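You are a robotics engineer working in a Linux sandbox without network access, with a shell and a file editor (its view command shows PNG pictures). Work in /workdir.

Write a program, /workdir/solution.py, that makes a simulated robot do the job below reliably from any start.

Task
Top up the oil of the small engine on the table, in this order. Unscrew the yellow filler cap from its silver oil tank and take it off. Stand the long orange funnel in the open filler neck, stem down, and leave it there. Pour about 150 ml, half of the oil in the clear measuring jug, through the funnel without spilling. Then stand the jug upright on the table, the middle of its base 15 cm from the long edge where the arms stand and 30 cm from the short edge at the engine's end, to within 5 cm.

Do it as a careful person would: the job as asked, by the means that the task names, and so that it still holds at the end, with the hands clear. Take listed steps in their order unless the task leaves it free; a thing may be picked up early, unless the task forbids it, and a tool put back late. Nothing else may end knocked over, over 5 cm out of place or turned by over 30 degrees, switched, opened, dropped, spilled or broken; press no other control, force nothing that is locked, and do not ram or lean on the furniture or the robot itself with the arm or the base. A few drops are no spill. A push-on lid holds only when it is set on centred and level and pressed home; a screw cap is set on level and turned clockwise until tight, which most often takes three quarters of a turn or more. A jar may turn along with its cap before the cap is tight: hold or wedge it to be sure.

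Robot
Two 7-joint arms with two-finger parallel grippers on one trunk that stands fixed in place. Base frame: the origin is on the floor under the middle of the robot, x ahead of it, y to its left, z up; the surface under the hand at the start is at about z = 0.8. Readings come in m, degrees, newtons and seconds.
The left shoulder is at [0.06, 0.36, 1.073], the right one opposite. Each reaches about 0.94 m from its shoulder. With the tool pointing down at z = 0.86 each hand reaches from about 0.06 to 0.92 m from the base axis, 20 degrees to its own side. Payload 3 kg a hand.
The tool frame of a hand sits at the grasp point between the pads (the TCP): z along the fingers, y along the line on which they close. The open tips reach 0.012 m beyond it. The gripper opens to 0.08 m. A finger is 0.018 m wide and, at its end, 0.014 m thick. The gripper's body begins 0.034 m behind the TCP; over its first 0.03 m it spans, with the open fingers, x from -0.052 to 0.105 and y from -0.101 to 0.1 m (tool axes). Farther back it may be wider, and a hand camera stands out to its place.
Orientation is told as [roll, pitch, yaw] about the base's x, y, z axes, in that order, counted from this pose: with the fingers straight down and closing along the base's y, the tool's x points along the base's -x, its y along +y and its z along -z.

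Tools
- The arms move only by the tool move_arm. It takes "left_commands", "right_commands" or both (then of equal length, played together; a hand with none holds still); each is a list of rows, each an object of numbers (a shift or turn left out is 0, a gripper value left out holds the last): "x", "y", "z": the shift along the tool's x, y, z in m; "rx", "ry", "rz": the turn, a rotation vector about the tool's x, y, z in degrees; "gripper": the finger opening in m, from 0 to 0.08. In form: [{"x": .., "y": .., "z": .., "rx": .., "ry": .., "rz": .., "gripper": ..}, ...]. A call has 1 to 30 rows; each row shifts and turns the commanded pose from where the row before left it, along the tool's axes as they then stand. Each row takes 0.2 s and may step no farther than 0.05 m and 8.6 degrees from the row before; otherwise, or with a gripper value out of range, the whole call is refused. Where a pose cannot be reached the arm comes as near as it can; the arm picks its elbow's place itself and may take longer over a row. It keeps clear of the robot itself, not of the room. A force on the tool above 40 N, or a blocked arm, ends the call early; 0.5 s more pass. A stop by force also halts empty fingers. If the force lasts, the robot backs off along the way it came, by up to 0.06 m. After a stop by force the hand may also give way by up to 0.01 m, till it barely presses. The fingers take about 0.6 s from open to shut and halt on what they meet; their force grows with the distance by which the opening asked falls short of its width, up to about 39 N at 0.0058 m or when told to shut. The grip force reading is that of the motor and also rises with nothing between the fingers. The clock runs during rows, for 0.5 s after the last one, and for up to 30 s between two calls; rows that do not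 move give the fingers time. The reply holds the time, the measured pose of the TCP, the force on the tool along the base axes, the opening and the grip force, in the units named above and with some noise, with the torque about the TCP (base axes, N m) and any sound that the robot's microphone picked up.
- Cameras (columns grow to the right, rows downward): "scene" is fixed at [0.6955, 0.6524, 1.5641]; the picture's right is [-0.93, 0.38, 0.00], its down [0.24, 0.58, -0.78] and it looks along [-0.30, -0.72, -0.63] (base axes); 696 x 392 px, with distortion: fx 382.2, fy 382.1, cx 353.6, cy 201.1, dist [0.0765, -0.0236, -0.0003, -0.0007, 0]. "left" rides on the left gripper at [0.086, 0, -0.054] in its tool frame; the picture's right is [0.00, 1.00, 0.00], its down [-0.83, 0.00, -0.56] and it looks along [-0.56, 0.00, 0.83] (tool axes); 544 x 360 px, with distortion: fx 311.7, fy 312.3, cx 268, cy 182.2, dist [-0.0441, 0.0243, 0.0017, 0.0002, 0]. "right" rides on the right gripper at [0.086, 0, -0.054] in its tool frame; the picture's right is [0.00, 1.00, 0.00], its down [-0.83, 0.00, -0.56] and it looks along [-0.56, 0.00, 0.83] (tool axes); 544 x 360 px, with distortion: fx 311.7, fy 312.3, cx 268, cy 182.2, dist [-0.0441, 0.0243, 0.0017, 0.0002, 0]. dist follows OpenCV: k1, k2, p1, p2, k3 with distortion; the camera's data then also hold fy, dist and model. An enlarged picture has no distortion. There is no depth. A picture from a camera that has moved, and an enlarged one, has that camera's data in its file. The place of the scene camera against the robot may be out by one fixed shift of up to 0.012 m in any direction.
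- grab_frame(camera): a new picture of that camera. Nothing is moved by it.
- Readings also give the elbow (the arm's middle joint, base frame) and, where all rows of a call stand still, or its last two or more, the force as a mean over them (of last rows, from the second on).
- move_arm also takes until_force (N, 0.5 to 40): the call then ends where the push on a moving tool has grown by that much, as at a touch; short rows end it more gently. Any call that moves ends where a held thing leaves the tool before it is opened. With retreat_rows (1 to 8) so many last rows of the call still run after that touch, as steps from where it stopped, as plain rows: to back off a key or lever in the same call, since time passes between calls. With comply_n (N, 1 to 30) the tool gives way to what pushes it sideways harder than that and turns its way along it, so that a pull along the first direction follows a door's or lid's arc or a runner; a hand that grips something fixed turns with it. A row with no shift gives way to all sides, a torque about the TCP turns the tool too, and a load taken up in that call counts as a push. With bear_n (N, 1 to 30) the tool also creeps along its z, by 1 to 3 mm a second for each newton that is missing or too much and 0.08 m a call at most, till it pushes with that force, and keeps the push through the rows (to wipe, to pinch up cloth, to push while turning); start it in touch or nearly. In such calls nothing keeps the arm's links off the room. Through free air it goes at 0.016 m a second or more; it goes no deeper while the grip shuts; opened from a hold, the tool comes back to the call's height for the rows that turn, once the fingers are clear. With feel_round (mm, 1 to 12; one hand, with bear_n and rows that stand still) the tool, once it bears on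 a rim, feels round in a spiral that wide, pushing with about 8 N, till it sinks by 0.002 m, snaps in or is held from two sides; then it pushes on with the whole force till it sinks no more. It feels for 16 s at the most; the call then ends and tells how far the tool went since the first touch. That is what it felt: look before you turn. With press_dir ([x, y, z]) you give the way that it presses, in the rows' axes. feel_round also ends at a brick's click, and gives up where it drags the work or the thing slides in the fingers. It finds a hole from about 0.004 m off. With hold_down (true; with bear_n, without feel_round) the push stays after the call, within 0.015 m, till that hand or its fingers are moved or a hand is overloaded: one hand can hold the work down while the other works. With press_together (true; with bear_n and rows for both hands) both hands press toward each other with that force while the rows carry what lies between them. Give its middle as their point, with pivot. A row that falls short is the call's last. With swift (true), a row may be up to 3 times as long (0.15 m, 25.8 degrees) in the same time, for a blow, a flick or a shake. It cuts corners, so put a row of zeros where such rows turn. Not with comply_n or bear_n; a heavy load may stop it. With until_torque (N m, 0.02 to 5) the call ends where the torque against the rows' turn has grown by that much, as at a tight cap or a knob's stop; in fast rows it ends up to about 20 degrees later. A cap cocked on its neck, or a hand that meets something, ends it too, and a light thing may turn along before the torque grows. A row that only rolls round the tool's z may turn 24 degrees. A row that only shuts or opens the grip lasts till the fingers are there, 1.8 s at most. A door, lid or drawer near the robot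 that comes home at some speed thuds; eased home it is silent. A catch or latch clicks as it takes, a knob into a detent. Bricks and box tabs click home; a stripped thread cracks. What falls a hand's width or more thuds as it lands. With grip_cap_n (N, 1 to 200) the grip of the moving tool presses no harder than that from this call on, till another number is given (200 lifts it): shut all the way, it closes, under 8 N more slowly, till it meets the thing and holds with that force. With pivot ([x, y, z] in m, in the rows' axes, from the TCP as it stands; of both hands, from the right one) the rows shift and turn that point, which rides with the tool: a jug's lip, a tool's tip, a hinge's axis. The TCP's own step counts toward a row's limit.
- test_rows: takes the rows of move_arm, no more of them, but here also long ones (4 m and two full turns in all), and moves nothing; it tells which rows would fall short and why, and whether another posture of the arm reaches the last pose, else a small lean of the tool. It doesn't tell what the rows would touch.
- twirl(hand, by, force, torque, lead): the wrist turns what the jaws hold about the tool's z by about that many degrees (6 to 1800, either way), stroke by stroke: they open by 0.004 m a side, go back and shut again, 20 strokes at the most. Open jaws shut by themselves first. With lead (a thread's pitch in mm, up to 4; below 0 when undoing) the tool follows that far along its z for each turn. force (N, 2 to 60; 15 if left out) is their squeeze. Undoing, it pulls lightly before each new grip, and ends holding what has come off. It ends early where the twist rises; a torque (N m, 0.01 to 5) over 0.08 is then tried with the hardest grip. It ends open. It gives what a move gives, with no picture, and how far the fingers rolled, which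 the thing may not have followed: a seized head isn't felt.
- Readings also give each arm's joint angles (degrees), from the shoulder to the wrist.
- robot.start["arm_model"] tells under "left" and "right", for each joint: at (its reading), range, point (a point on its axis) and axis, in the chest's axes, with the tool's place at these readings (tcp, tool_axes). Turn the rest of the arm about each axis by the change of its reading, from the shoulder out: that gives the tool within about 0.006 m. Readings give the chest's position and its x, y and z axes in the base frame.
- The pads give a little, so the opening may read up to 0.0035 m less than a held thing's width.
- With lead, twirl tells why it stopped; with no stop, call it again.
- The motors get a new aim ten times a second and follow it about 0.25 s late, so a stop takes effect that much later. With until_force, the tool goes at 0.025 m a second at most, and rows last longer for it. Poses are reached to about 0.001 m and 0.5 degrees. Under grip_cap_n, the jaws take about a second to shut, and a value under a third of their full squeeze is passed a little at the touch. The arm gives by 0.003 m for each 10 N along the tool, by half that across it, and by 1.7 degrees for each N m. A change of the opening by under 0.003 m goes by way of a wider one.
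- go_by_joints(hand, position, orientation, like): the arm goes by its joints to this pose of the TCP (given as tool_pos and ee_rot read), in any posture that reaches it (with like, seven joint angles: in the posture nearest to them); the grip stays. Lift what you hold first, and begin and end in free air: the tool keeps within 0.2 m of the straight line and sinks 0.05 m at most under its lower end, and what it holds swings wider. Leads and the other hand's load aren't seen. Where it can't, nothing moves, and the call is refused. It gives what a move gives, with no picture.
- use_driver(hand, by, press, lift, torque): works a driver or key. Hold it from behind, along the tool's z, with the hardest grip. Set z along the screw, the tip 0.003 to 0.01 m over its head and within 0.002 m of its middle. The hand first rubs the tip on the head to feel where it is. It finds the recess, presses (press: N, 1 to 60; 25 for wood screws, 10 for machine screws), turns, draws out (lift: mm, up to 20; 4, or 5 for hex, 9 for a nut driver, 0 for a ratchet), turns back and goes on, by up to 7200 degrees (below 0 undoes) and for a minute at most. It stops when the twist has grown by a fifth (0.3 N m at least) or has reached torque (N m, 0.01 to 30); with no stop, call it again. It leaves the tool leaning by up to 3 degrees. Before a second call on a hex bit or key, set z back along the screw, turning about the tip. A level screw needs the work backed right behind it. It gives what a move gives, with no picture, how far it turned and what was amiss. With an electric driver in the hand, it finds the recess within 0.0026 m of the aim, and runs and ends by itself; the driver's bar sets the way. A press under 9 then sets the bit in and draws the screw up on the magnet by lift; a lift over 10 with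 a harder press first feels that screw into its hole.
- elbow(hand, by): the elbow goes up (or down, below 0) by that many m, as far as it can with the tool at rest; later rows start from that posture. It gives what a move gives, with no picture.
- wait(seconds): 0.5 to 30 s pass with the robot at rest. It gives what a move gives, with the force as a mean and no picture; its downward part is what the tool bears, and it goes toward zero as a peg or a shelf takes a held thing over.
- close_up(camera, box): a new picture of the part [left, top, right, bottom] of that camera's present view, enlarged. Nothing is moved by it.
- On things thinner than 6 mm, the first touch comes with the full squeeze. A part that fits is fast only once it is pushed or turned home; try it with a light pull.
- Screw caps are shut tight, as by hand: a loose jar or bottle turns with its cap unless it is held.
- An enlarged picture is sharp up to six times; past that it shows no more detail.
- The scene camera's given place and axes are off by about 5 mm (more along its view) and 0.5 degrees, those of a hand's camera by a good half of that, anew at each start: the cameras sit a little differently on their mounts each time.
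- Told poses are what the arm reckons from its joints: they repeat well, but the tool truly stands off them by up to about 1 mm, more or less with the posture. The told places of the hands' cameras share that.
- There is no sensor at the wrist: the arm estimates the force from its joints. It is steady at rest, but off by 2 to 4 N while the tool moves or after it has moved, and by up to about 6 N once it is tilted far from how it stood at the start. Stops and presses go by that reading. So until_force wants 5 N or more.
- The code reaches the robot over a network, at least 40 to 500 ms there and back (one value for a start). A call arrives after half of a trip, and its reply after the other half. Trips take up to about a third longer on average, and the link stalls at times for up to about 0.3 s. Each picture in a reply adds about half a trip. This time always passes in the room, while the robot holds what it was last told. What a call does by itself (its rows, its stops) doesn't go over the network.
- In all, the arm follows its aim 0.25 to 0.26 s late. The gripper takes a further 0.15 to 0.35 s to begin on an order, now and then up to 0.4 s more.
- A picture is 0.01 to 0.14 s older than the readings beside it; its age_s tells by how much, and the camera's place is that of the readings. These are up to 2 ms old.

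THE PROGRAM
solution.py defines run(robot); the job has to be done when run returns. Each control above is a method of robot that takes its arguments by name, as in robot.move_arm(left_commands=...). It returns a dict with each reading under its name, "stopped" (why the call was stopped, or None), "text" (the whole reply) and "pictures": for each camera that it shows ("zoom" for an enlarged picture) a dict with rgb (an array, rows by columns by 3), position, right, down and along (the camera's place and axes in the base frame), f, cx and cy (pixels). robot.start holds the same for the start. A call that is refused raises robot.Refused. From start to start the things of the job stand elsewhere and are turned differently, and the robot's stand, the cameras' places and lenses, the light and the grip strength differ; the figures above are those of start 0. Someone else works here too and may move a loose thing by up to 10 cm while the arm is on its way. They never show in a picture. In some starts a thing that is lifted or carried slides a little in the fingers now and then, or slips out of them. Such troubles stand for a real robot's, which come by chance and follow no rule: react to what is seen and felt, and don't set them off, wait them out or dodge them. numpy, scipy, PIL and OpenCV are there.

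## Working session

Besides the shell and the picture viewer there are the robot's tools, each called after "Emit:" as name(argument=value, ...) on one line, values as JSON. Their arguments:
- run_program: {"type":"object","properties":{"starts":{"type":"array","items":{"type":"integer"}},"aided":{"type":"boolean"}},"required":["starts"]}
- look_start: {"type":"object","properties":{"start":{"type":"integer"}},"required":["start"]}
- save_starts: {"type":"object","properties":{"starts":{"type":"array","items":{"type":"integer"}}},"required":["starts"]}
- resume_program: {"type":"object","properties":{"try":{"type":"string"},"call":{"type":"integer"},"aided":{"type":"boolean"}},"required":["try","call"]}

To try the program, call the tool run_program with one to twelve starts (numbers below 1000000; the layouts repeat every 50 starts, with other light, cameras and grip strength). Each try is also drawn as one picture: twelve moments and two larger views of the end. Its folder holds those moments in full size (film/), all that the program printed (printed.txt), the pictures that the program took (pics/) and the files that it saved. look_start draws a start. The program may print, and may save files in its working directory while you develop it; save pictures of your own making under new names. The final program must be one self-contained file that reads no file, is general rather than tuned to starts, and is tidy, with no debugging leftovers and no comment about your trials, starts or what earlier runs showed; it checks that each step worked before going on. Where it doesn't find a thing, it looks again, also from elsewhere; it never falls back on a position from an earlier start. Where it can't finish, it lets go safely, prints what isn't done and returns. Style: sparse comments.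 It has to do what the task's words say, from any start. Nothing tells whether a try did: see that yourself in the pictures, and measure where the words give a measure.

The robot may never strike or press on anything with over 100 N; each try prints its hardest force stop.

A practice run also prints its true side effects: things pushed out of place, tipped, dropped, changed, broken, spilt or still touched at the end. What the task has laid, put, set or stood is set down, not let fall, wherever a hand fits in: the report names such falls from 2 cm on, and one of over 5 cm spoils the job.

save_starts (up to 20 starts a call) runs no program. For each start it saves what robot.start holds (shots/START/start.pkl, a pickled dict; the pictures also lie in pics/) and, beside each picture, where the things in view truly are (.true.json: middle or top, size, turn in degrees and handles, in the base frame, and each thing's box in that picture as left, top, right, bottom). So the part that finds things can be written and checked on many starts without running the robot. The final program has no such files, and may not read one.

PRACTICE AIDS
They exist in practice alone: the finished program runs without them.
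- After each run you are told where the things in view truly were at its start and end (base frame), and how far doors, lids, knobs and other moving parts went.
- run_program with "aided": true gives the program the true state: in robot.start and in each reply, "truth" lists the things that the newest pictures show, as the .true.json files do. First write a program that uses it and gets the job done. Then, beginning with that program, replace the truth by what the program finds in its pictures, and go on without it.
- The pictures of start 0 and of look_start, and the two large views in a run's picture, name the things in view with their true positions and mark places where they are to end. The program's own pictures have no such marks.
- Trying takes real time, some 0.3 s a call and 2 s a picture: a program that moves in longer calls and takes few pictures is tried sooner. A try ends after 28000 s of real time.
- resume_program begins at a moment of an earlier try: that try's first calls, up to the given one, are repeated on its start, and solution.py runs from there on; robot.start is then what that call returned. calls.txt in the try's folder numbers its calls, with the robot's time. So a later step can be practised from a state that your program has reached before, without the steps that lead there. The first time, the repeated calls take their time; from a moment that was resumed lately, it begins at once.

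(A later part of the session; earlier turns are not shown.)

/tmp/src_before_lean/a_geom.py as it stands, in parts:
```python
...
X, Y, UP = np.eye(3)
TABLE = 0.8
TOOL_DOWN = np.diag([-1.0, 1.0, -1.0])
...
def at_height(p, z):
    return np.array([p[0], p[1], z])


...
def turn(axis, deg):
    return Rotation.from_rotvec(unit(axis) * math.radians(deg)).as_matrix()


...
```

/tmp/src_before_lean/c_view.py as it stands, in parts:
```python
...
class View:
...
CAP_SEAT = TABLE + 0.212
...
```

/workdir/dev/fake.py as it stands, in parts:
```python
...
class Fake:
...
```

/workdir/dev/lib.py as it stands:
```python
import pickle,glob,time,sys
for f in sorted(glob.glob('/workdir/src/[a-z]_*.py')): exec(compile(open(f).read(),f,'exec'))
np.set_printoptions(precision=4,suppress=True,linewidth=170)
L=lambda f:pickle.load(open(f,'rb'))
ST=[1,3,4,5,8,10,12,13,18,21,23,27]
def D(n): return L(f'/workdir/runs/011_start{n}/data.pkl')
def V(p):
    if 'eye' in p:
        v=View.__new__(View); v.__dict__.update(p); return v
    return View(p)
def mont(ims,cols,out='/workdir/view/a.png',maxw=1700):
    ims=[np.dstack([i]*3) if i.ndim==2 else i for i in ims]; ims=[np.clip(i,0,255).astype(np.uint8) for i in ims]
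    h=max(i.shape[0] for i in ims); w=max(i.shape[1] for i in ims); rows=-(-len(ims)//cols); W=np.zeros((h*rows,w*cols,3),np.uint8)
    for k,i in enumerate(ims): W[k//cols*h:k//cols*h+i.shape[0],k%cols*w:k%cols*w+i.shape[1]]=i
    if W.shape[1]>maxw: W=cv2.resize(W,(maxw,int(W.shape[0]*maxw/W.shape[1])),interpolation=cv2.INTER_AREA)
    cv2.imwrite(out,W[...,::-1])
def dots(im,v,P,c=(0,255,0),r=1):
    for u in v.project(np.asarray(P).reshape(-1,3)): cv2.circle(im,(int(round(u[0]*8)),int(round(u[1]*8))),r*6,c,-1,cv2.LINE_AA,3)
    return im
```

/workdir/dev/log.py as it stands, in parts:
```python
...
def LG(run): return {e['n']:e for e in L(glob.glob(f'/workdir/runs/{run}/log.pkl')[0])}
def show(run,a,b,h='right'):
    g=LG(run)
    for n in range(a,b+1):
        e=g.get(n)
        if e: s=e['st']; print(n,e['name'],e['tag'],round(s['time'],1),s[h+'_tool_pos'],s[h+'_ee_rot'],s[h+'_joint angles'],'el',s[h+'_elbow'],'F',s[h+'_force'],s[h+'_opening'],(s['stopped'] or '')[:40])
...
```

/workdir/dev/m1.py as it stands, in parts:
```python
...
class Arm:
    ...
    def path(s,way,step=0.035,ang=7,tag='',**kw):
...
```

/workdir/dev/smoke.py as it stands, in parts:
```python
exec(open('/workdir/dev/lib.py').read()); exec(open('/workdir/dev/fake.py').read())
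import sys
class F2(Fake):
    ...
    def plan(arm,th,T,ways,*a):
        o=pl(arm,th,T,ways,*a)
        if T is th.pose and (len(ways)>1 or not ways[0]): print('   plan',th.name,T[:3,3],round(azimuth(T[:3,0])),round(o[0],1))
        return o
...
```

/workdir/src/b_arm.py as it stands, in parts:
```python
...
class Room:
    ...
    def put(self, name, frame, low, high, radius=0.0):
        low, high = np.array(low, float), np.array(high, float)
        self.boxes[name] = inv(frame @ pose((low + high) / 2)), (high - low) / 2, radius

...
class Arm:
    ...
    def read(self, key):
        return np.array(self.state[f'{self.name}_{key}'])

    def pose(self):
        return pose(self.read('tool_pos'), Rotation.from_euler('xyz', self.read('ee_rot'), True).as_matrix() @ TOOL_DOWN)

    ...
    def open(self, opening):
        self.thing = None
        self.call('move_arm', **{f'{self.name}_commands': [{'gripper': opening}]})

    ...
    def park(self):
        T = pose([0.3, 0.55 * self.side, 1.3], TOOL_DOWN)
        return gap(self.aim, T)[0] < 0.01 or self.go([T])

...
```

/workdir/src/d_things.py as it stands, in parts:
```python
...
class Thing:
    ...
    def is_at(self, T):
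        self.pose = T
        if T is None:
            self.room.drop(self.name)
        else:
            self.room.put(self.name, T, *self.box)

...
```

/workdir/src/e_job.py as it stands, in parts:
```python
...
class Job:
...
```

View /workdir/runs/040_start203/film.png

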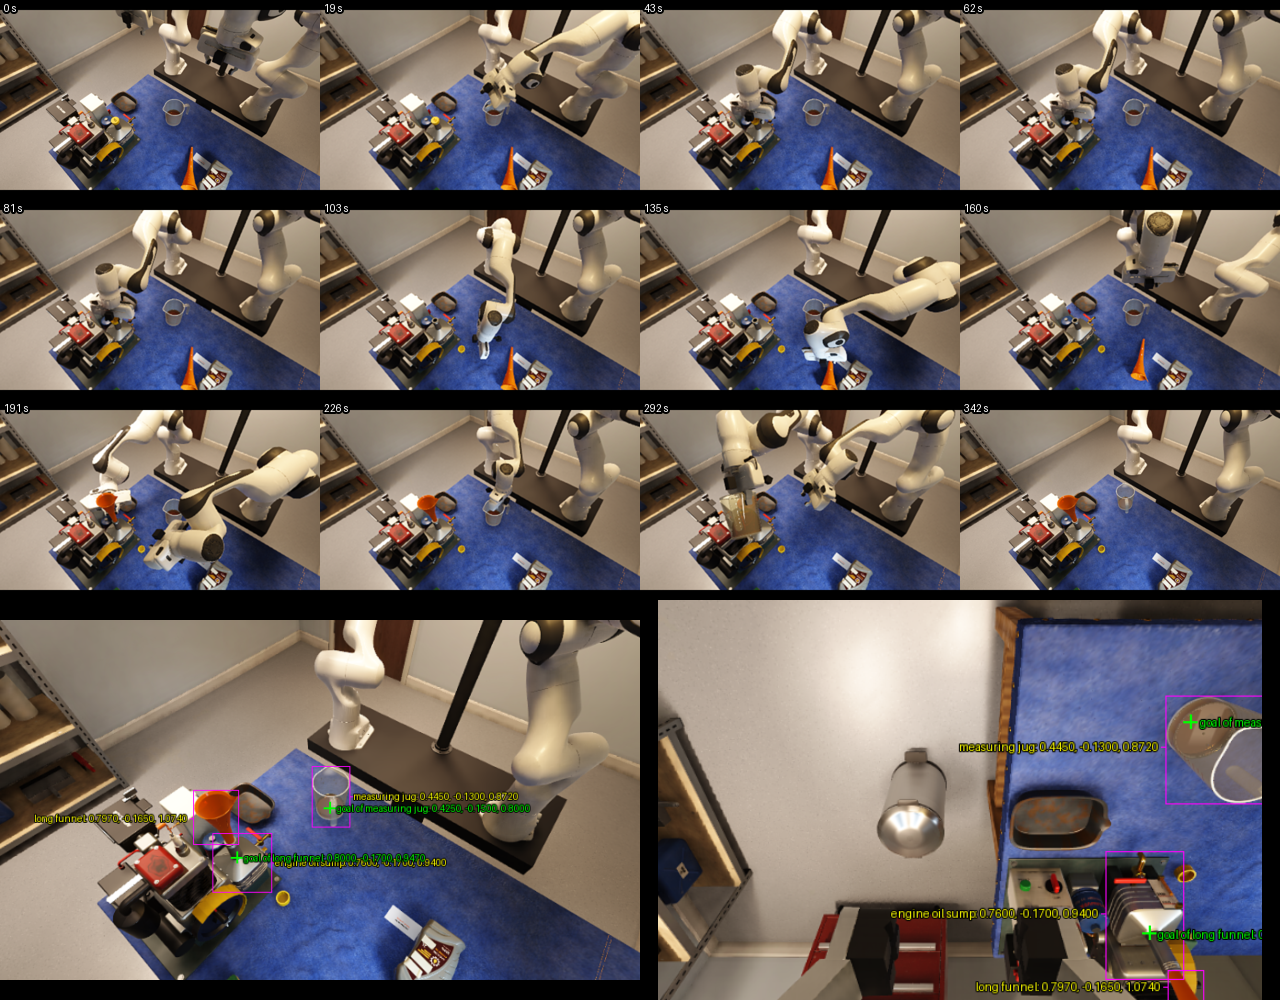

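```bash
cd /workdir; cat dev/log.py; sed -n 55,76p runs/040_start203/calls.txt; sed -n 178,195p runs/040_start203/calls.txt; ls runs/040_start203/pics | tr '\n' ' ' | head -c 3000
```

```text
exec(open('/workdir/dev/lib.py').read())
def LG(run): return {e['n']:e for e in L(glob.glob(f'/workdir/runs/{run}/log.pkl')[0])}
def show(run,a,b,h='right'):
    g=LG(run)
    for n in range(a,b+1):
        e=g.get(n)
        if e: s=e['st']; print(n,e['name'],e['tag'],round(s['time'],1),s[h+'_tool_pos'],s[h+'_ee_rot'],s[h+'_joint angles'],'el',s[h+'_elbow'],'F',s[h+'_force'],s[h+'_opening'],(s['stopped'] or '')[:40])
def inhand(run):
    g=LG(run); prev={}
    for n,e in g.items():
        s=e['st']
        for name in ('oil filler cap','long funnel','measuring jug'):
            t=e['truth'].get(name)
            if not t: continue
            c=np.array(t['centre'])
            for h in ('left','right'):
                T=pose(s[h+'_tool_pos'],Rotation.from_euler('xyz',s[h+'_ee_rot'],True).as_matrix()@TOOL_DOWN)
                if s[h+'_grip_force']>10 and np.linalg.norm(c-T[:3,3])<0.12:
                    loc=apply(inv(T),c)*1000
                    if (h,name) in prev and (np.abs(prev[h,name]-loc).max()<2.5 or e['tag']=='unscrew'): break
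                    prev[h,name]=loc; print(n,round(s['time']),e['tag'],h,name,loc.round(0),'yaw-rel',round(wrap(t['yaw']-azimuth(T[:3,0]))),'tilt',t.get('tilt'),'tool',round(math.degrees(math.acos(-T[2,2]))),'w',s[h+'_opening']); break
            else:
                if name in prev and np.linalg.norm(prev[name]-c)>0.003: print(n,round(s['time']),e['tag'],'   free',name,c,t['yaw'],t.get('tilt'))
                prev[name]=c
55 89.1 s move_arm
56 91.5 s move_arm
57 92.2 s move_arm
58 94.3 s move_arm
59 95.8 s move_arm
60 102.9 s move_arm
61 104.3 s move_arm
62 107.5 s move_arm
63 110.2 s go_by_joints
64 110.3 s close_up
65 111.9 s go_by_joints
66 112.0 s grab_frame
67 113.2 s go_by_joints
68 113.2 s close_up
69 113.5 s grab_frame
70 114.8 s go_by_joints
71 114.9 s grab_frame
72 118.1 s go_by_joints
73 121.1 s go_by_joints
74 121.2 s grab_frame
75 124.2 s go_by_joints
76 127.1 s move_arm
178 321.9 s grab_frame
179 324.3 s move_arm
180 328.3 s move_arm
181 329.5 s move_arm
182 331.5 s move_arm
183 333.7 s go_by_joints
184 333.7 s grab_frame
185 335.6 s go_by_joints
186 335.6 s grab_frame
187 337.1 s go_by_joints
188 337.2 s close_up
189 337.4 s grab_frame
190 339.5 s go_by_joints
191 339.6 s grab_frame
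192 342.1 s go_by_joints
000_left.json 000_left.png 000_right.json 000_right.png 000_scene.json 000_scene.png 002_right.json 002_right.png 004_left.json 004_left.png 007_right.json 007_right.png 009_left.json 009_left.png 013_zoom.json 013_zoom.png 017_zoom.json 017_zoom.png 019_zoom.json 019_zoom.png 023_right.json 023_right.png 027_right.json 027_right.png 081_zoom.json 081_zoom.png 083_right.json 083_right.png 085_zoom.json 085_zoom.png 086_right.json 086_right.png 088_right.json 088_right.png 092_left.json 092_left.png 098_left.json 098_left.png 114_right.json 114_right.png 117_right.json 117_right.png 128_zoom.json 128_zoom.png 130_zoom.json 130_zoom.png 135_zoom.json 135_zoom.png 137_zoom.json 137_zoom.png 142_zoom.json 142_zoom.png 144_zoom.json 144_zoom.png 149_right.json 149_right.png 151_right.json 151_right.png 154_right.json 154_right.png 159_right.json 159_right.png 161_right.json 161_right.png 162_right.json 162_right.png 164_right.json 164_right.png 171_right.json 171_right.png 174_right.json 174_right.png 179_right.json 179_right.png 181_right.json 181_right.png 183_right.json 183_right.png 186_right.json 186_right.png 188_right.json 188_right.png 191_zoom.json 191_zoom.png 192_zoom.json 192_zoom.png 193_right.json 193_right.png 197_zoom.json 197_zoom.png 198_zoom.json 198_zoom.png 199_right.json 199_right.png 202_zoom.json 202_zoom.png 206_right.json 206_right.png 208_right.json 208_right.png 210_right.json 210_right.png 212_right.json 212_right.png 219_right.json 219_right.png 221_right.json 221_right.png 223_zoom.json 223_zoom.png 224_right.json 224_right.png 226_right.json 226_right.png 
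```

```bash
cd /workdir; python3 - <<'E'
exec(open('/workdir/dev/log.py').read())
show('040_start203',57,72)
g=LG('040_start203')
for n in list(range(57,72))+list(range(184,193)):
    t=g[n]['truth'].get('oil filler cap')
    if t: print(n,t)
print(len(g[60]['args']['right_commands']))
print(g[60]['text'][:800])
E
cat dev/lib.py
```

```text
57 move_arm unscrew 92.2 [0.799, -0.1705, 1.0353] [0.1, -14.9, 30.0] [18.6, 33.3, -6.5, 80.4, 10.0, 52.5, -21.6] el [0.2921, -0.292, 1.2921] F [-0.2, 0.4, 0.1] 0.0382 
58 move_arm unscrew 94.3 [0.799, -0.1702, 1.0718] [0.1, -15.0, 30.0] [18.5, 32.0, -6.6, 77.2, 9.4, 56.9, -20.9] el [0.2881, -0.2939, 1.298] F [0.5, -0.3, -1.6] 0.0382 
59 move_arm take_cap_off 95.8 [0.7186, -0.0603, 1.0723] [0.2, -15.0, 30.0] [28.4, 23.5, -5.0, 90.5, 4.7, 51.3, -8.5] el [0.2411, -0.271, 1.3301] F [0.2, 0.4, 0.3] 0.0382 
60 move_arm set_down 102.9 [0.7001, 0.0337, 0.8558] [0.0, -14.9, -44.7] [47.6, 51.4, -18.4, 76.5, -0.5, 51.2, 81.3] el [0.279, -0.1589, 1.2092] F [1.1, -0.7, 1.4] 0.0 stopped in row 22 (right hand): the held
61 move_arm take_cap_off 104.3 [0.7001, 0.0336, 0.8559] [0.0, -14.9, -44.7] [47.6, 51.4, -18.4, 76.6, -0.5, 51.2, 81.3] el [0.279, -0.1589, 1.2092] F [1.4, -0.8, 1.6] 0.0796 
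62 move_arm take_cap_off 107.5 [0.6859, 0.0477, 1.1] [0.0, -14.9, -44.7] [48.7, 38.7, -19.5, 61.5, -2.6, 78.5, 78.8] el [0.2509, -0.184, 1.2711] F [1.4, 0.4, -0.1] 0.0796 
63 go_by_joints seated_cap 110.2 [0.6509, -0.2089, 1.3173] [-0.1, 0.4, 14.4] [26.9, 17.5, -17.3, 58.9, 5.2, 104.6, -2.8] el [0.2231, -0.3051, 1.351] F [0.4, 0.7, -1.0] 0.0796 
64 close_up seated_cap 110.2 [0.6509, -0.2089, 1.3173] [-0.1, 0.4, 14.4] [26.9, 17.5, -17.3, 58.9, 5.2, 104.6, -2.8] el [0.2231, -0.3051, 1.351] F [0.4, 0.7, -1.0] 0.0796 
65 go_by_joints take_cap_off 111.9 [0.557, -0.0881, 1.2346] [0.0, 8.6, 28.8] [37.2, 8.1, -9.4, 82.7, 1.1, 98.0, -1.0] el [0.1681, -0.295, 1.374] F [1.9, 0.5, 0.2] 0.0796 
66 grab_frame take_cap_off 111.9 [0.557, -0.0881, 1.2346] [0.0, 8.6, 28.8] [37.2, 8.1, -9.4, 82.7, 1.1, 98.0, -1.0] el [0.1681, -0.295, 1.374] F [1.9, 0.5, 0.2] 0.0796 
67 go_by_joints take_cap_off 113.2 [0.6335, -0.1011, 1.1603] [0.0, 4.7, 24.3] [33.5, 16.2, -11.0, 83.3, 2.9, 85.5, -1.8] el [0.207, -0.2811, 1.3537] F [-1.5, 0.4, 0.0] 0.0796 
68 close_up take_cap_off 113.2 [0.6335, -0.1011, 1.1603] [0.0, 4.7, 24.3] [33.5, 16.2, -11.0, 83.3, 2.9, 85.5, -1.8] el [0.207, -0.2811, 1.3537] F [-1.5, 0.4, 0.0] 0.0796 
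69 grab_frame take_cap_off 113.2 [0.6335, -0.1011, 1.1603] [0.0, 4.7, 24.3] [33.5, 16.2, -11.0, 83.3, 2.9, 85.5, -1.8] el [0.207, -0.2811, 1.3537] F [-1.5, 0.4, 0.0] 0.0796 
70 go_by_joints take_cap_off 114.8 [0.5197, -0.0924, 1.2342] [-0.3, 8.3, 30.1] [37.4, 0.9, -7.2, 91.8, -0.1, 95.6, 0.1] el [0.1349, -0.315, 1.388] F [1.5, -0.4, -0.1] 0.0796 
71 grab_frame take_cap_off 114.8 [0.5197, -0.0924, 1.2342] [-0.3, 8.3, 30.1] [37.4, 0.9, -7.2, 91.8, -0.1, 95.6, 0.1] el [0.1349, -0.315, 1.388] F [1.5, -0.4, -0.1] 0.0796 
72 go_by_joints take_cap_off 118.1 [0.2999, -0.5498, 1.3] [-0.1, -0.1, -0.1] [22.5, -54.8, -29.9, 120.4, -25.6, 108.5, -4.4] el [-0.125, -0.4811, 1.3138] F [0.4, 0.6, 0.7] 0.0796 
57 {'name': 'oil filler cap', 'centre': [0.8, -0.17, 1.028], 'size': [0.039, 0.039, 0.018], 'yaw': -89.0, 'tilt': 0, 'foot_top_z': [1.019, 1.037]}
58 {'name': 'oil filler cap', 'centre': [0.8, -0.17, 1.064], 'size': [0.039, 0.039, 0.018], 'yaw': -89.0, 'tilt': 0, 'foot_top_z': [1.055, 1.073]}
59 {'name': 'oil filler cap', 'centre': [0.72, -0.06, 1.065], 'size': [0.039, 0.039, 0.018], 'yaw': -89.0, 'tilt': 0, 'foot_top_z': [1.056, 1.074]}
60 {'name': 'oil filler cap', 'centre': [0.779, -0.039, 0.809], 'size': [0.039, 0.039, 0.018], 'yaw': -109.0, 'tilt': 180, 'foot_top_z': [0.8, 0.818]}
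61 {'name': 'oil filler cap', 'centre': [0.779, -0.039, 0.809], 'size': [0.039, 0.039, 0.018], 'yaw': -109.0, 'tilt': 180, 'foot_top_z': [0.8, 0.818]}
62 {'name': 'oil filler cap', 'centre': [0.779, -0.039, 0.809], 'size': [0.039, 0.039, 0.018], 'yaw': -109.0, 'tilt': 180, 'foot_top_z': [0.8, 0.818]}
67 {'name': 'oil filler cap', 'centre': [0.779, -0.039, 0.809], 'size': [0.039, 0.039, 0.018], 'yaw': -109.0, 'tilt': 180, 'foot_top_z': [0.8, 0.818]}
68 {'name': 'oil filler cap', 'centre': [0.779, -0.039, 0.809], 'size': [0.039, 0.039, 0.018], 'yaw': -109.0, 'tilt': 180, 'foot_top_z': [0.8, 0.818]}
69 {'name': 'oil filler cap', 'centre': [0.779, -0.039, 0.809], 'size': [0.039, 0.039, 0.018], 'yaw': -109.0, 'tilt': 180, 'foot_top_z': [0.8, 0.818]}
187 {'name': 'oil filler cap', 'centre': [0.779, -0.039, 0.809], 'size': [0.039, 0.039, 0.018], 'yaw': -109.0, 'tilt': 180, 'foot_top_z': [0.8, 0.818]}
188 {'name': 'oil filler cap', 'centre': [0.779, -0.039, 0.809], 'size': [0.039, 0.039, 0.018], 'yaw': -109.0, 'tilt': 180, 'foot_top_z': [0.8, 0.818]}
189 {'name': 'oil filler cap', 'centre': [0.779, -0.039, 0.809], 'size': [0.039, 0.039, 0.018], 'yaw': -109.0, 'tilt': 180, 'foot_top_z': [0.8, 0.818]}
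22
time: 102.9
left_tool_pos: [0.2997, 0.5502, 1.2999]
left_ee_rot: [-0.2, 0.0, 0.1]
left_force: [-0.3, 1.9, -0.6]
left_torque: [-0.35, -0.15, -0.08]
left_opening: 0.08
left_grip_force: 0.1
left_joint angles: [-70.2, -44.9, 17.7, 121.8, 12.8, 101.5, -54.8]
left_elbow: [0.0269, 0.194, 1.3521]
right_tool_pos: [0.7001, 0.0337, 0.8558]
right_ee_rot: [0.0, -14.9, -44.7]
right_force: [1.1, -0.7, 1.4]
right_torque: [0.2, 0.22, -0.19]
right_opening: 0.0
right_grip_force: 30.0
right_joint angles: [47.6, 51.4, -18.4, 76.5, -0.5, 51.2, 81.3]
right_elbow: [0.279, -0.1589, 1.2092]
right joints allow a turn about the tool's z of: [50.0, -310.0]
chest position: [-0.0001, 0.0001, 1.0729]
chest axes: [[1.0, 0.0, 0.0], [0.0, 1.0, 0.0], [0.0, 0.0, 1.0]]
heard: thud
stopped in row 22 (right hand): the held thing
import pickle,glob,time,sys
for f in sorted(glob.glob('/workdir/src/[a-z]_*.py')): exec(compile(open(f).read(),f,'exec'))
np.set_printoptions(precision=4,suppress=True,linewidth=170)
L=lambda f:pickle.load(open(f,'rb'))
ST=[1,3,4,5,8,10,12,13,18,21,23,27]
def D(n): return L(f'/workdir/runs/011_start{n}/data.pkl')
def V(p):
    if 'eye' in p:
        v=View.__new__(View); v.__dict__.update(p); return v
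    return View(p)
def mont(ims,cols,out='/workdir/view/a.png',maxw=1700):
    ims=[np.dstack([i]*3) if i.ndim==2 else i for i in ims]; ims=[np.clip(i,0,255).astype(np.uint8) for i in ims]
    h=max(i.shape[0] for i in ims); w=max(i.shape[1] for i in ims); rows=-(-len(ims)//cols); W=np.zeros((h*rows,w*cols,3),np.uint8)
    for k,i in enumerate(ims): W[k//cols*h:k//cols*h+i.shape[0],k%cols*w:k%cols*w+i.shape[1]]=i
    if W.shape[1]>maxw: W=cv2.resize(W,(maxw,int(W.shape[0]*maxw/W.shape[1])),interpolation=cv2.INTER_AREA)
    cv2.imwrite(out,W[...,::-1])
def dots(im,v,P,c=(0,255,0),r=1):
    for u in v.project(np.asarray(P).reshape(-1,3)): cv2.circle(im,(int(round(u[0]*8)),int(round(u[1]*8))),r*6,c,-1,cv2.LINE_AA,3)
    return im
```

```bash
cd /workdir; python3 - <<'E'
from PIL import Image
ims=[Image.open(f'runs/040_start203/pics/{n}.png').convert('RGB').resize((544,360)) for n in ('083_right','085_zoom','086_right','088_right')]
W=Image.new('RGB',(1088,720))
for i,im in enumerate(ims): W.paste(im,((i%2)*544,(i//2)*360))
W.save('view/a.png')
E
```

```text
(no output)
```

View /workdir/view/a.png

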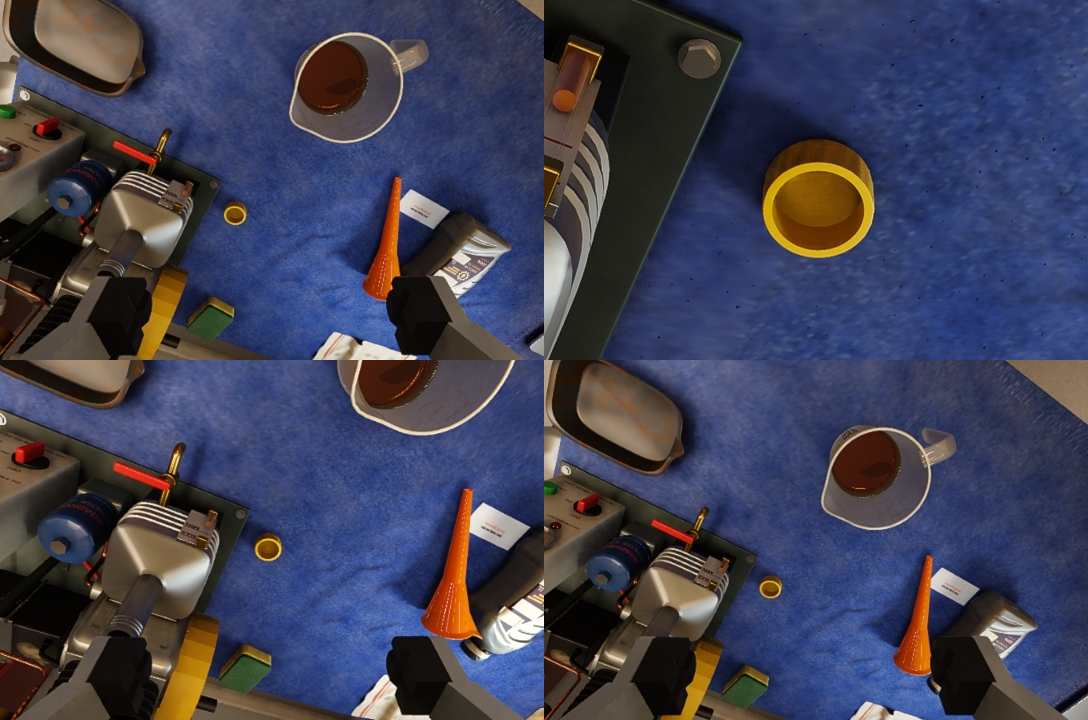

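```bash
cd /workdir; cat dev/fake.py; cat dev/study3.py; grep -l "cap slipped" runs/*/printed.txt | tr '\n' ' '
```

```text
# kinematic stand-in for offline planning tests
import pickle,json,glob,time,copy
class Fake:
    class Refused(Exception): pass
    def __init__(s,n):
        s.start=pickle.load(open(f'/workdir/shots/{n}/start.pkl','rb')); T={}
        for f in glob.glob(f'/workdir/shots/{n}/pics/*.true.json'):
            for t in json.load(open(f))['things']: T[t['name']]=t
        if 'oil filler cap' not in T: T['oil filler cap']=dict(name='oil filler cap',centre=list(np.round(np.array(T['long funnel']['centre'])-[-0.116,0.413,-0.197],3)))
        s.start['truth']=list(T.values()); s.st=dict(s.start); s.moves=0
        s.ch={h:Chain(s.start['arm_model'][h],pose(s.start['chest position'])) for h in ('left','right')}
    def set(s,h,q):
        p,R,_,_=s.ch[h].forward(q[None]); s.st[h+'_tool_pos']=p[0]; s.st[h+'_joint angles']=np.round(np.degrees(q),1)
        with warnings.catch_warnings():
            warnings.simplefilter('ignore'); s.st[h+'_ee_rot']=Rotation.from_matrix(R[0]@TOOL_DOWN).as_euler('xyz',degrees=True)
        s.st['stopped']=None; return dict(s.st)
    def go_by_joints(s,hand,position,orientation,like): s.moves+=1; s.st['time']+=1; return s.set(hand,np.radians(like))
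    def move_arm(s,left_commands=None,right_commands=None,**k):
        h='left' if left_commands else 'right'; q=np.radians(s.st[h+'_joint angles'])[None]; p,R,_,_=s.ch[h].forward(q); T=pose(p[0],R[0])
        for r in left_commands or right_commands:
            T=T@pose([r.get(a,0) for a in 'xyz'],Rotation.from_rotvec([r.get('r'+a,0) for a in 'xyz'],degrees=True).as_matrix()); q,ok=s.ch[h].solve(T,q,6)
            if 'gripper' in r: s.st[h+'_opening']=r['gripper']
        return s.set(h,q[0])
    def grab_frame(s,camera): return dict(pictures={camera:s.start['pictures'][camera]},truth=[])
    def close_up(s,camera,box): return dict(pictures={'zoom':s.start['pictures'][camera]},truth=[])
__name__='x'
exec(open('/workdir/dev/smoke.py').read())
import io,contextlib
seed=int(sys.argv[1]); rnd=np.random.default_rng(seed)
_tk=Job.take; OUT=[]
def take(s,arm,th,grasp,way):
    r=_tk(s,arm,th,grasp,way)
    OUT.append(arm.name[0]+(str(round(math.degrees(math.acos(min(1,(way[3]@inv(grasp))[2,2]))))) if th.name=='jug' else 'F')+('s' if any(grasp is x for x in th.spare_grasps) else '')+('' if r else '?')); return r
Job.take=take
_sd=Job.set_down
def sd(s,arm,places,floor):
    so=arm.strain_on; v=[]
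    def f(*a): r=so(*a); v.append(r); return r
    arm.strain_on=f; nm=arm.thing.name; _sd(s,arm,places,floor); del arm.strain_on
    if min(v)>6: OUT.append(f'!{nm}{min(v):.0f}')
Job.set_down=sd
for k in range(int(sys.argv[2])):
    n=int(rnd.choice([0,1,3,4,5,8,10,12,13,18])); h=rnd.uniform(-180,180); y=rnd.uniform(0.05,0.42); d=np.array([rnd.uniform(-0.45,-0.34) if y>0.2 else rnd.uniform(-0.39,-0.27),y,0])
    if len(sys.argv)>3: n=int(rnd.choice([12,12,0,3])); d=np.array([rnd.uniform(-0.46,-0.35),rnd.uniform(0.28,0.5),0])
    OUT.clear(); b=io.StringIO(); t=time.time()
    with contextlib.redirect_stdout(b): go(n,lambda neck:standing_jug(neck+d,h))
    o=' '.join(OUT)+(' FAILED' if 'FAILED' in b.getvalue() else '')
    print((n,d[:2].round(2).tolist(),round(h),o) if any(w in o for w in('FAIL','?','!','r0','l0')) else o.replace('rF ',''),end=' | ',flush=True)
runs/013_start5/printed.txt runs/014_start111/printed.txt runs/025_start100/printed.txt runs/025_start111/printed.txt runs/025_start114/printed.txt runs/026_start116/printed.txt runs/027_start126/printed.txt runs/032_start126/printed.txt runs/035_start205/printed.txt runs/036_start100/printed.txt runs/038_start204/printed.txt runs/039_start207/printed.txt runs/039_start224/printed.txt runs/040_start203/printed.txt 
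```

```bash
cd /workdir; python3 - <<'E'
exec(open('/workdir/dev/log.py').read())
import os
for f in sorted(glob.glob('runs/*/printed.txt')):
    if 'cap slipped' not in open(f).read(): continue
    run=f.split('/')[1]
    if not os.path.exists(f'runs/{run}/log.pkl'): continue
    g=LG(run)
    for n,e in g.items():
        s=e['st']
        if 'left the tool' in (s['stopped'] or '') and e['name']=='move_arm' and n<100 and e.get('neck') is not None:
            neck=e['neck']; after=[g[m]['truth'].get('oil filler cap') for m in range(n,n+12) if m in g]; after=[a for a in after if a]
            print(run,n,e['tag'],s['stopped'][:22],len(list(e['args'].values())[0]),'from',(np.array(g[n-1]['st']['right_tool_pos'])-neck).round(2),'to',(np.array(s['right_tool_pos'])-neck).round(2),'cap',after and ((np.array(after[0]['centre'])-neck).round(2),after[0]['tilt']))
E
```

```text
013_start5 62 set_down stopped in row 7 (righ 24 from [-0.08 -0.    0.1 ] to [-0.08  0.08  0.1 ] cap (array([-0.26,  0.04, -0.2 ]), 0)
014_start111 61 set_down stopped in row 15 (rig 24 from [-0.08 -0.    0.1 ] to [-0.14  0.15  0.1 ] cap (array([-0.13,  0.12, -0.2 ]), 0)
025_start100 66 set_down stopped in row 10 (rig 18 from [-0.08 -0.    0.1 ] to [-0.17  0.13  0.07] cap (array([-0.13,  0.09, -0.2 ]), 0)
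025_start111 61 set_down stopped in row 19 (rig 24 from [-0.08 -0.    0.1 ] to [-0.14  0.16 -0.01] cap (array([-0.14,  0.16, -0.2 ]), 0)
025_start114 62 set_down stopped in row 12 (rig 18 from [-0.08 -0.    0.1 ] to [-0.17  0.13  0.02] cap (array([-0.17,  0.13, -0.2 ]), 0)
026_start116 61 set_down stopped in row 16 (rig 24 from [-0.08 -0.    0.1 ] to [-0.11  0.16  0.07] cap (array([-0.1 ,  0.13, -0.2 ]), 0)
027_start126 66 set_down stopped in row 18 (rig 24 from [-0.08  0.    0.1 ] to [-0.11  0.16  0.03] cap (array([-0.13,  0.21, -0.2 ]), 180)
035_start205 63 set_down stopped in row 8 (righ 22 from [-0.08  0.11  0.06] to [-0.08  0.15  0.06] cap (array([ 0.12,  0.25, -0.2 ]), 0)
036_start100 53 set_down stopped in row 9 (left 9 from [-0.4  -0.38  0.29] to [-0.4  -0.38  0.29] cap (array([-0.14,  0.19, -0.2 ]), 0)
038_start204 60 set_down stopped in row 14 (rig 22 from [-0.08  0.11  0.06] to [-0.13  0.16  0.06] cap (array([-0.12,  0.14, -0.2 ]), 0)
039_start207 61 set_down stopped in row 19 (rig 19 from [-0.08  0.11  0.06] to [-0.18  0.16 -0.15] cap (array([-0.18,  0.16, -0.2 ]), 0)
039_start224 63 set_down stopped in row 8 (righ 30 from [-0.1   0.24 -0.17] to [-0.1   0.24 -0.18] cap (array([-0.1 ,  0.23, -0.2 ]), 0)
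040_start203 60 set_down stopped in row 22 (rig 22 from [-0.08  0.11  0.06] to [-0.1   0.2  -0.16] cap (array([-0.02,  0.13, -0.2 ]), 180)
```

```bash
cd /workdir; cat dev/smoke.py; cat > dev/study4.py <<'E'
exec(open('/workdir/dev/lib.py').read()); exec(open('/workdir/dev/fake.py').read())
class NoFloor:
    def crowding(s,T): return 0
lean=lambda yaw,l:pose([0,0,0.016],turn(UP,yaw)@turn(Y,l)@TOOL_DOWN)
SP={'a':[lean(y,-15) for y in range(-90,91,30)],'b':[lean(y,25) for y in (0,-45,45,-90,90,135,-135,180)]}
for nx,ny in ((0.8,-0.17),(0.7,-0.3)):
    j=Job(Fake(0)); j.neck=np.array([nx,ny,CAP_SEAT]); base=pose(at_height(j.neck,TABLE))
    j.room.put('engine', base, [0.07, -0.25, 0], [0.3, 0.12, 0.39]); j.room.put('tank', base, [-0.1, -0.28, 0], [0.07, 0.08, 0.2]); j.room.put('neck', base, [0, 0, 0], [0, 0, 0.21], 0.02)
    j.left.park(); j.right.park(); j.cap.floor=NoFloor(); print(nx,ny)
    for dx in (0.16,0.12,0.08,0.04,0,-0.04,-0.08,-0.12,-0.16):
        row=''
        for dy in (0.36,0.3,0.24,0.2,0.16,0.14,0.12,0.06,0):
            if dx>-0.11 and dy<0.11: row+='   '; continue
            j.cap.is_at(pose([nx+dx,ny+dy,TABLE])); c='.'
            for name,gs in (('v',None),*SP.items()):
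                if any(j.plan(a,j.cap,j.cap.pose,[[]],gs)[0]<math.inf for a in (j.right,j.left)): c=name; break
            row+=' '+c+' '
        print(f'{dx:5.2f}',row,flush=True)
E
time python3 dev/study4.py
```

```text
exec(open('/workdir/dev/lib.py').read()); exec(open('/workdir/dev/fake.py').read())
import sys
class F2(Fake):
    def move_arm(s,left_commands=None,right_commands=None,**k):
        h='left' if left_commands else 'right'; rows=left_commands or right_commands
        if 'gripper' in rows[0] and rows[0]['gripper']==0: rows=[dict(gripper=s.w)]
        o=Fake.move_arm(s,**{h+'_commands':rows}); return o
    def wait(s,seconds): return dict(s.st)
def go(n,jug=None,verbose=True):
    r=F2(n); T={t['name']:t for t in r.start['truth']}; cap=np.array(T['oil filler cap']['centre']); neck=at_height(cap,CAP_SEAT)
    j=T['measuring jug']; J=standing_jug(np.array(j['centre'])-0.0155*az(j['yaw']),j['yaw']) if jug is None else jug(neck)
    job=Job(r); W=dict(jug=J,funnel=lying_funnel(neck+[-0.221,0.35,0],28))
    g=globals(); g['find_corner']=lambda v:pose(at_height(neck+[-0.525,-0.28,0],TABLE)); g['find_caps']=lambda v,z:[neck]
    job.jug.find=lambda v:W['jug']; job.funnel.find=lambda v:W['funnel']
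    Turned.fit=lambda s,views,T,*a,**k:(T,1.0)
    st=dict(off=False); job.seated_cap=lambda g_:None if st['off'] else neck
    Floor.margin=lambda s,p:np.full(len(p),0.2); g['read_gauge']=lambda v,t:None
    Jug.gripped=lambda s,a:True; Jug.follow=lambda s:True
    so=Arm.__dict__.get('_so',Arm.shut_on); Arm._so=so
    def shut(s,th,held):
        r.w=np.mean(th.widths); st['off']=True; return so(s,th,held)
    Arm.shut_on=shut
    sd=job.set_down
    def set_down(arm,pl,fl):
        th=arm.thing; sd(arm,pl,fl); W[th.name]=P=min(pl,key=lambda T:gap(T,th.pose)[0]+gap(T,th.pose)[1]/500); th.is_at(P); print('   set',arm.name,th.name,P[:3,3],round(azimuth(P[:3,0 if th.name!='funnel' else 2])))
    job.set_down=set_down
    pl=job.plan
    def plan(arm,th,T,ways,*a):
        o=pl(arm,th,T,ways,*a)
        if T is th.pose and (len(ways)>1 or not ways[0]): print('   plan',th.name,T[:3,3],round(azimuth(T[:3,0])),round(o[0],1))
        return o
    job.plan=plan
    t=time.time()
    for f in (job.survey,job.take_cap_off,job.stand_funnel,job.pour_oil,job.stand_jug,job.withdraw):
        try: f()
        except Failed as e: print('   FAILED',f.__name__,e); break
    print(n,neck,'moves',r.moves,round(time.time()-t,1))
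if __name__=='__main__':
    for n in map(int,sys.argv[1:]): go(n)
0.8 -0.17
 0.16  .  .  .  .  .  .  .       
 0.12  b  .  .  .  .  .  .       
 0.08  a  b  b  .  .  .  .       
 0.04  v  a  a  a  .  .  .       
 0.00  v  v  v  a  a  .  .       
-0.04  v  v  v  v  v  a  .       
-0.08  v  v  v  v  v  a  .       
-0.12  v  v  v  v  v  a  a  .  . 
-0.16  v  v  v  v  v  v  v  a  a 
0.7 -0.3
 0.16  b  .  b  .  .  .  .       
 0.12  a  a  a  v  .  .  .       
 0.08  v  v  v  v  .  .  .       
 0.04  v  v  v  v  a  .  .       
 0.00  v  v  v  v  a  .  .       
-0.04  v  v  v  v  v  a  .       
-0.08  v  v  v  v  v  a  .       
-0.12  v  v  v  v  v  a  a  .  . 
-0.16  v  v  v  v  v  v  v  a  a 
real	0m56.881s
user	0m56.544s
sys	0m0.056s
```

```bash
cd /workdir; python3 - <<'E'
exec(open('/workdir/dev/log.py').read())
g=LG('040_start203')
for e in g.values():
    for k,t in e['truth'].items():
        if k not in globals().setdefault('seen',{}): seen[k]=t
neck=np.array([0.8,-0.17,0.8])
for k,t in seen.items():
    if abs(t['centre'][0]-0.85)<0.25 and -0.3<t['centre'][1]<0.1: print(k,(np.array(t['centre'])-neck).round(3),t['size'],t['yaw'])
ims=[]
def box(im,v,lo,hi,c):
    P=np.array(list(itertools.product(*zip(lo,hi))))+neck
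    for i in range(8):
        for b in (1,2,4):
            if not i&b: dots(im,v,np.linspace(P[i],P[i|b],60),c)
for n in (69,66,71,84):
    while 'pic' not in g[n]: n+=1
    v=View(g[n]['pic']); im=v.rgb.copy()
    box(im,v,[-0.1,-0.28,0],[0.07,0.08,0.2],(0,255,0)); box(im,v,[0.07,-0.25,0],[0.3,0.12,0.39],(255,0,255)); ims.append(cv2.resize(im,None,fx=1.5,fy=1.5))
mont(ims,2)
E
```

```text
engine oil sump [-0.04  0.    0.14] [0.112, 0.192, 0.175] -90.0Traceback (most recent call last):
  File "<stdin>", line 8, in <module>
KeyError: 'centre'
```

View /workdir/view/a.png

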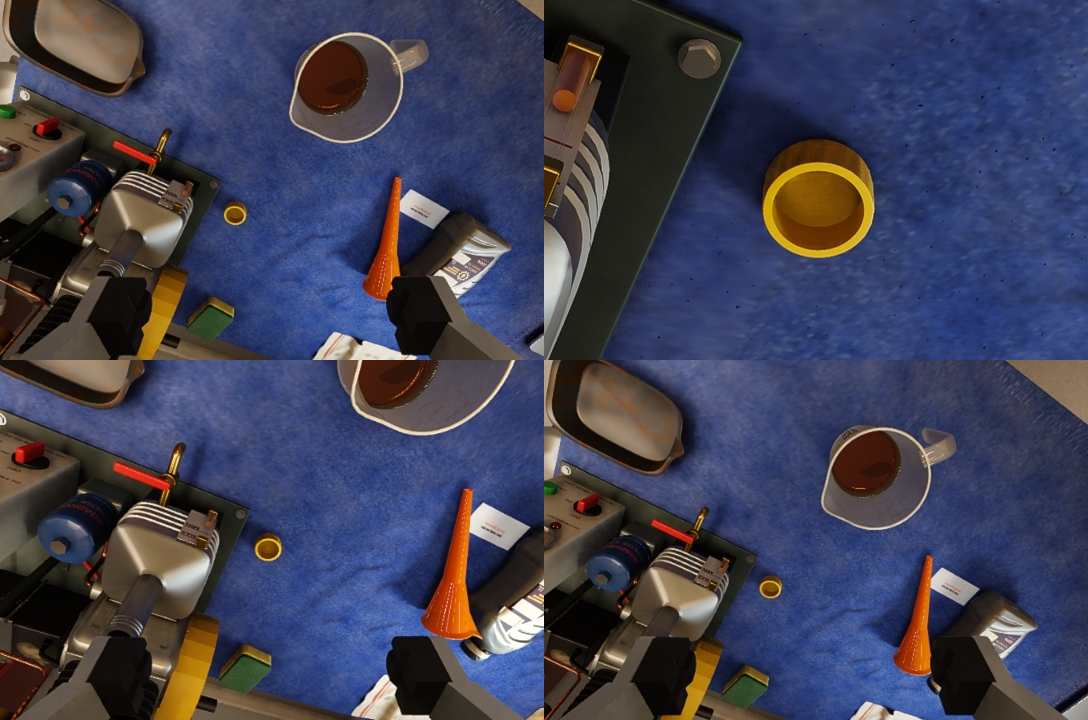

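```bash
cd /workdir; python3 - <<'E'
exec(open('/workdir/dev/log.py').read())
g=LG('040_start203')
neck=np.array([0.8,-0.17,0.8])
ims=[]
def box(im,v,lo,hi,c):
    P=np.array(list(itertools.product(*zip(lo,hi))))+neck
    for i in range(8):
        for b in (1,2,4):
            if not i&b: dots(im,v,np.linspace(P[i],P[i|b],60),c)
pics=[g[69]['pic'],g[74]['pic'],g[8]['pic'] if 'pic' in g[8] else g[7]['pic'],pickle.load(open('shots/3/start.pkl','rb'))['pictures']['scene']]
for p in pics:
    v=View(p); im=v.rgb.copy()
    box(im,v,[-0.1,-0.28,0],[0.07,0.06,0.2],(0,255,0)); box(im,v,[0.07,-0.25,0],[0.3,0.12,0.39],(255,0,255)); ims.append(cv2.resize(im,None,fx=1.3,fy=1.3))
mont(ims,2)
E
```

```text
(no output)
```

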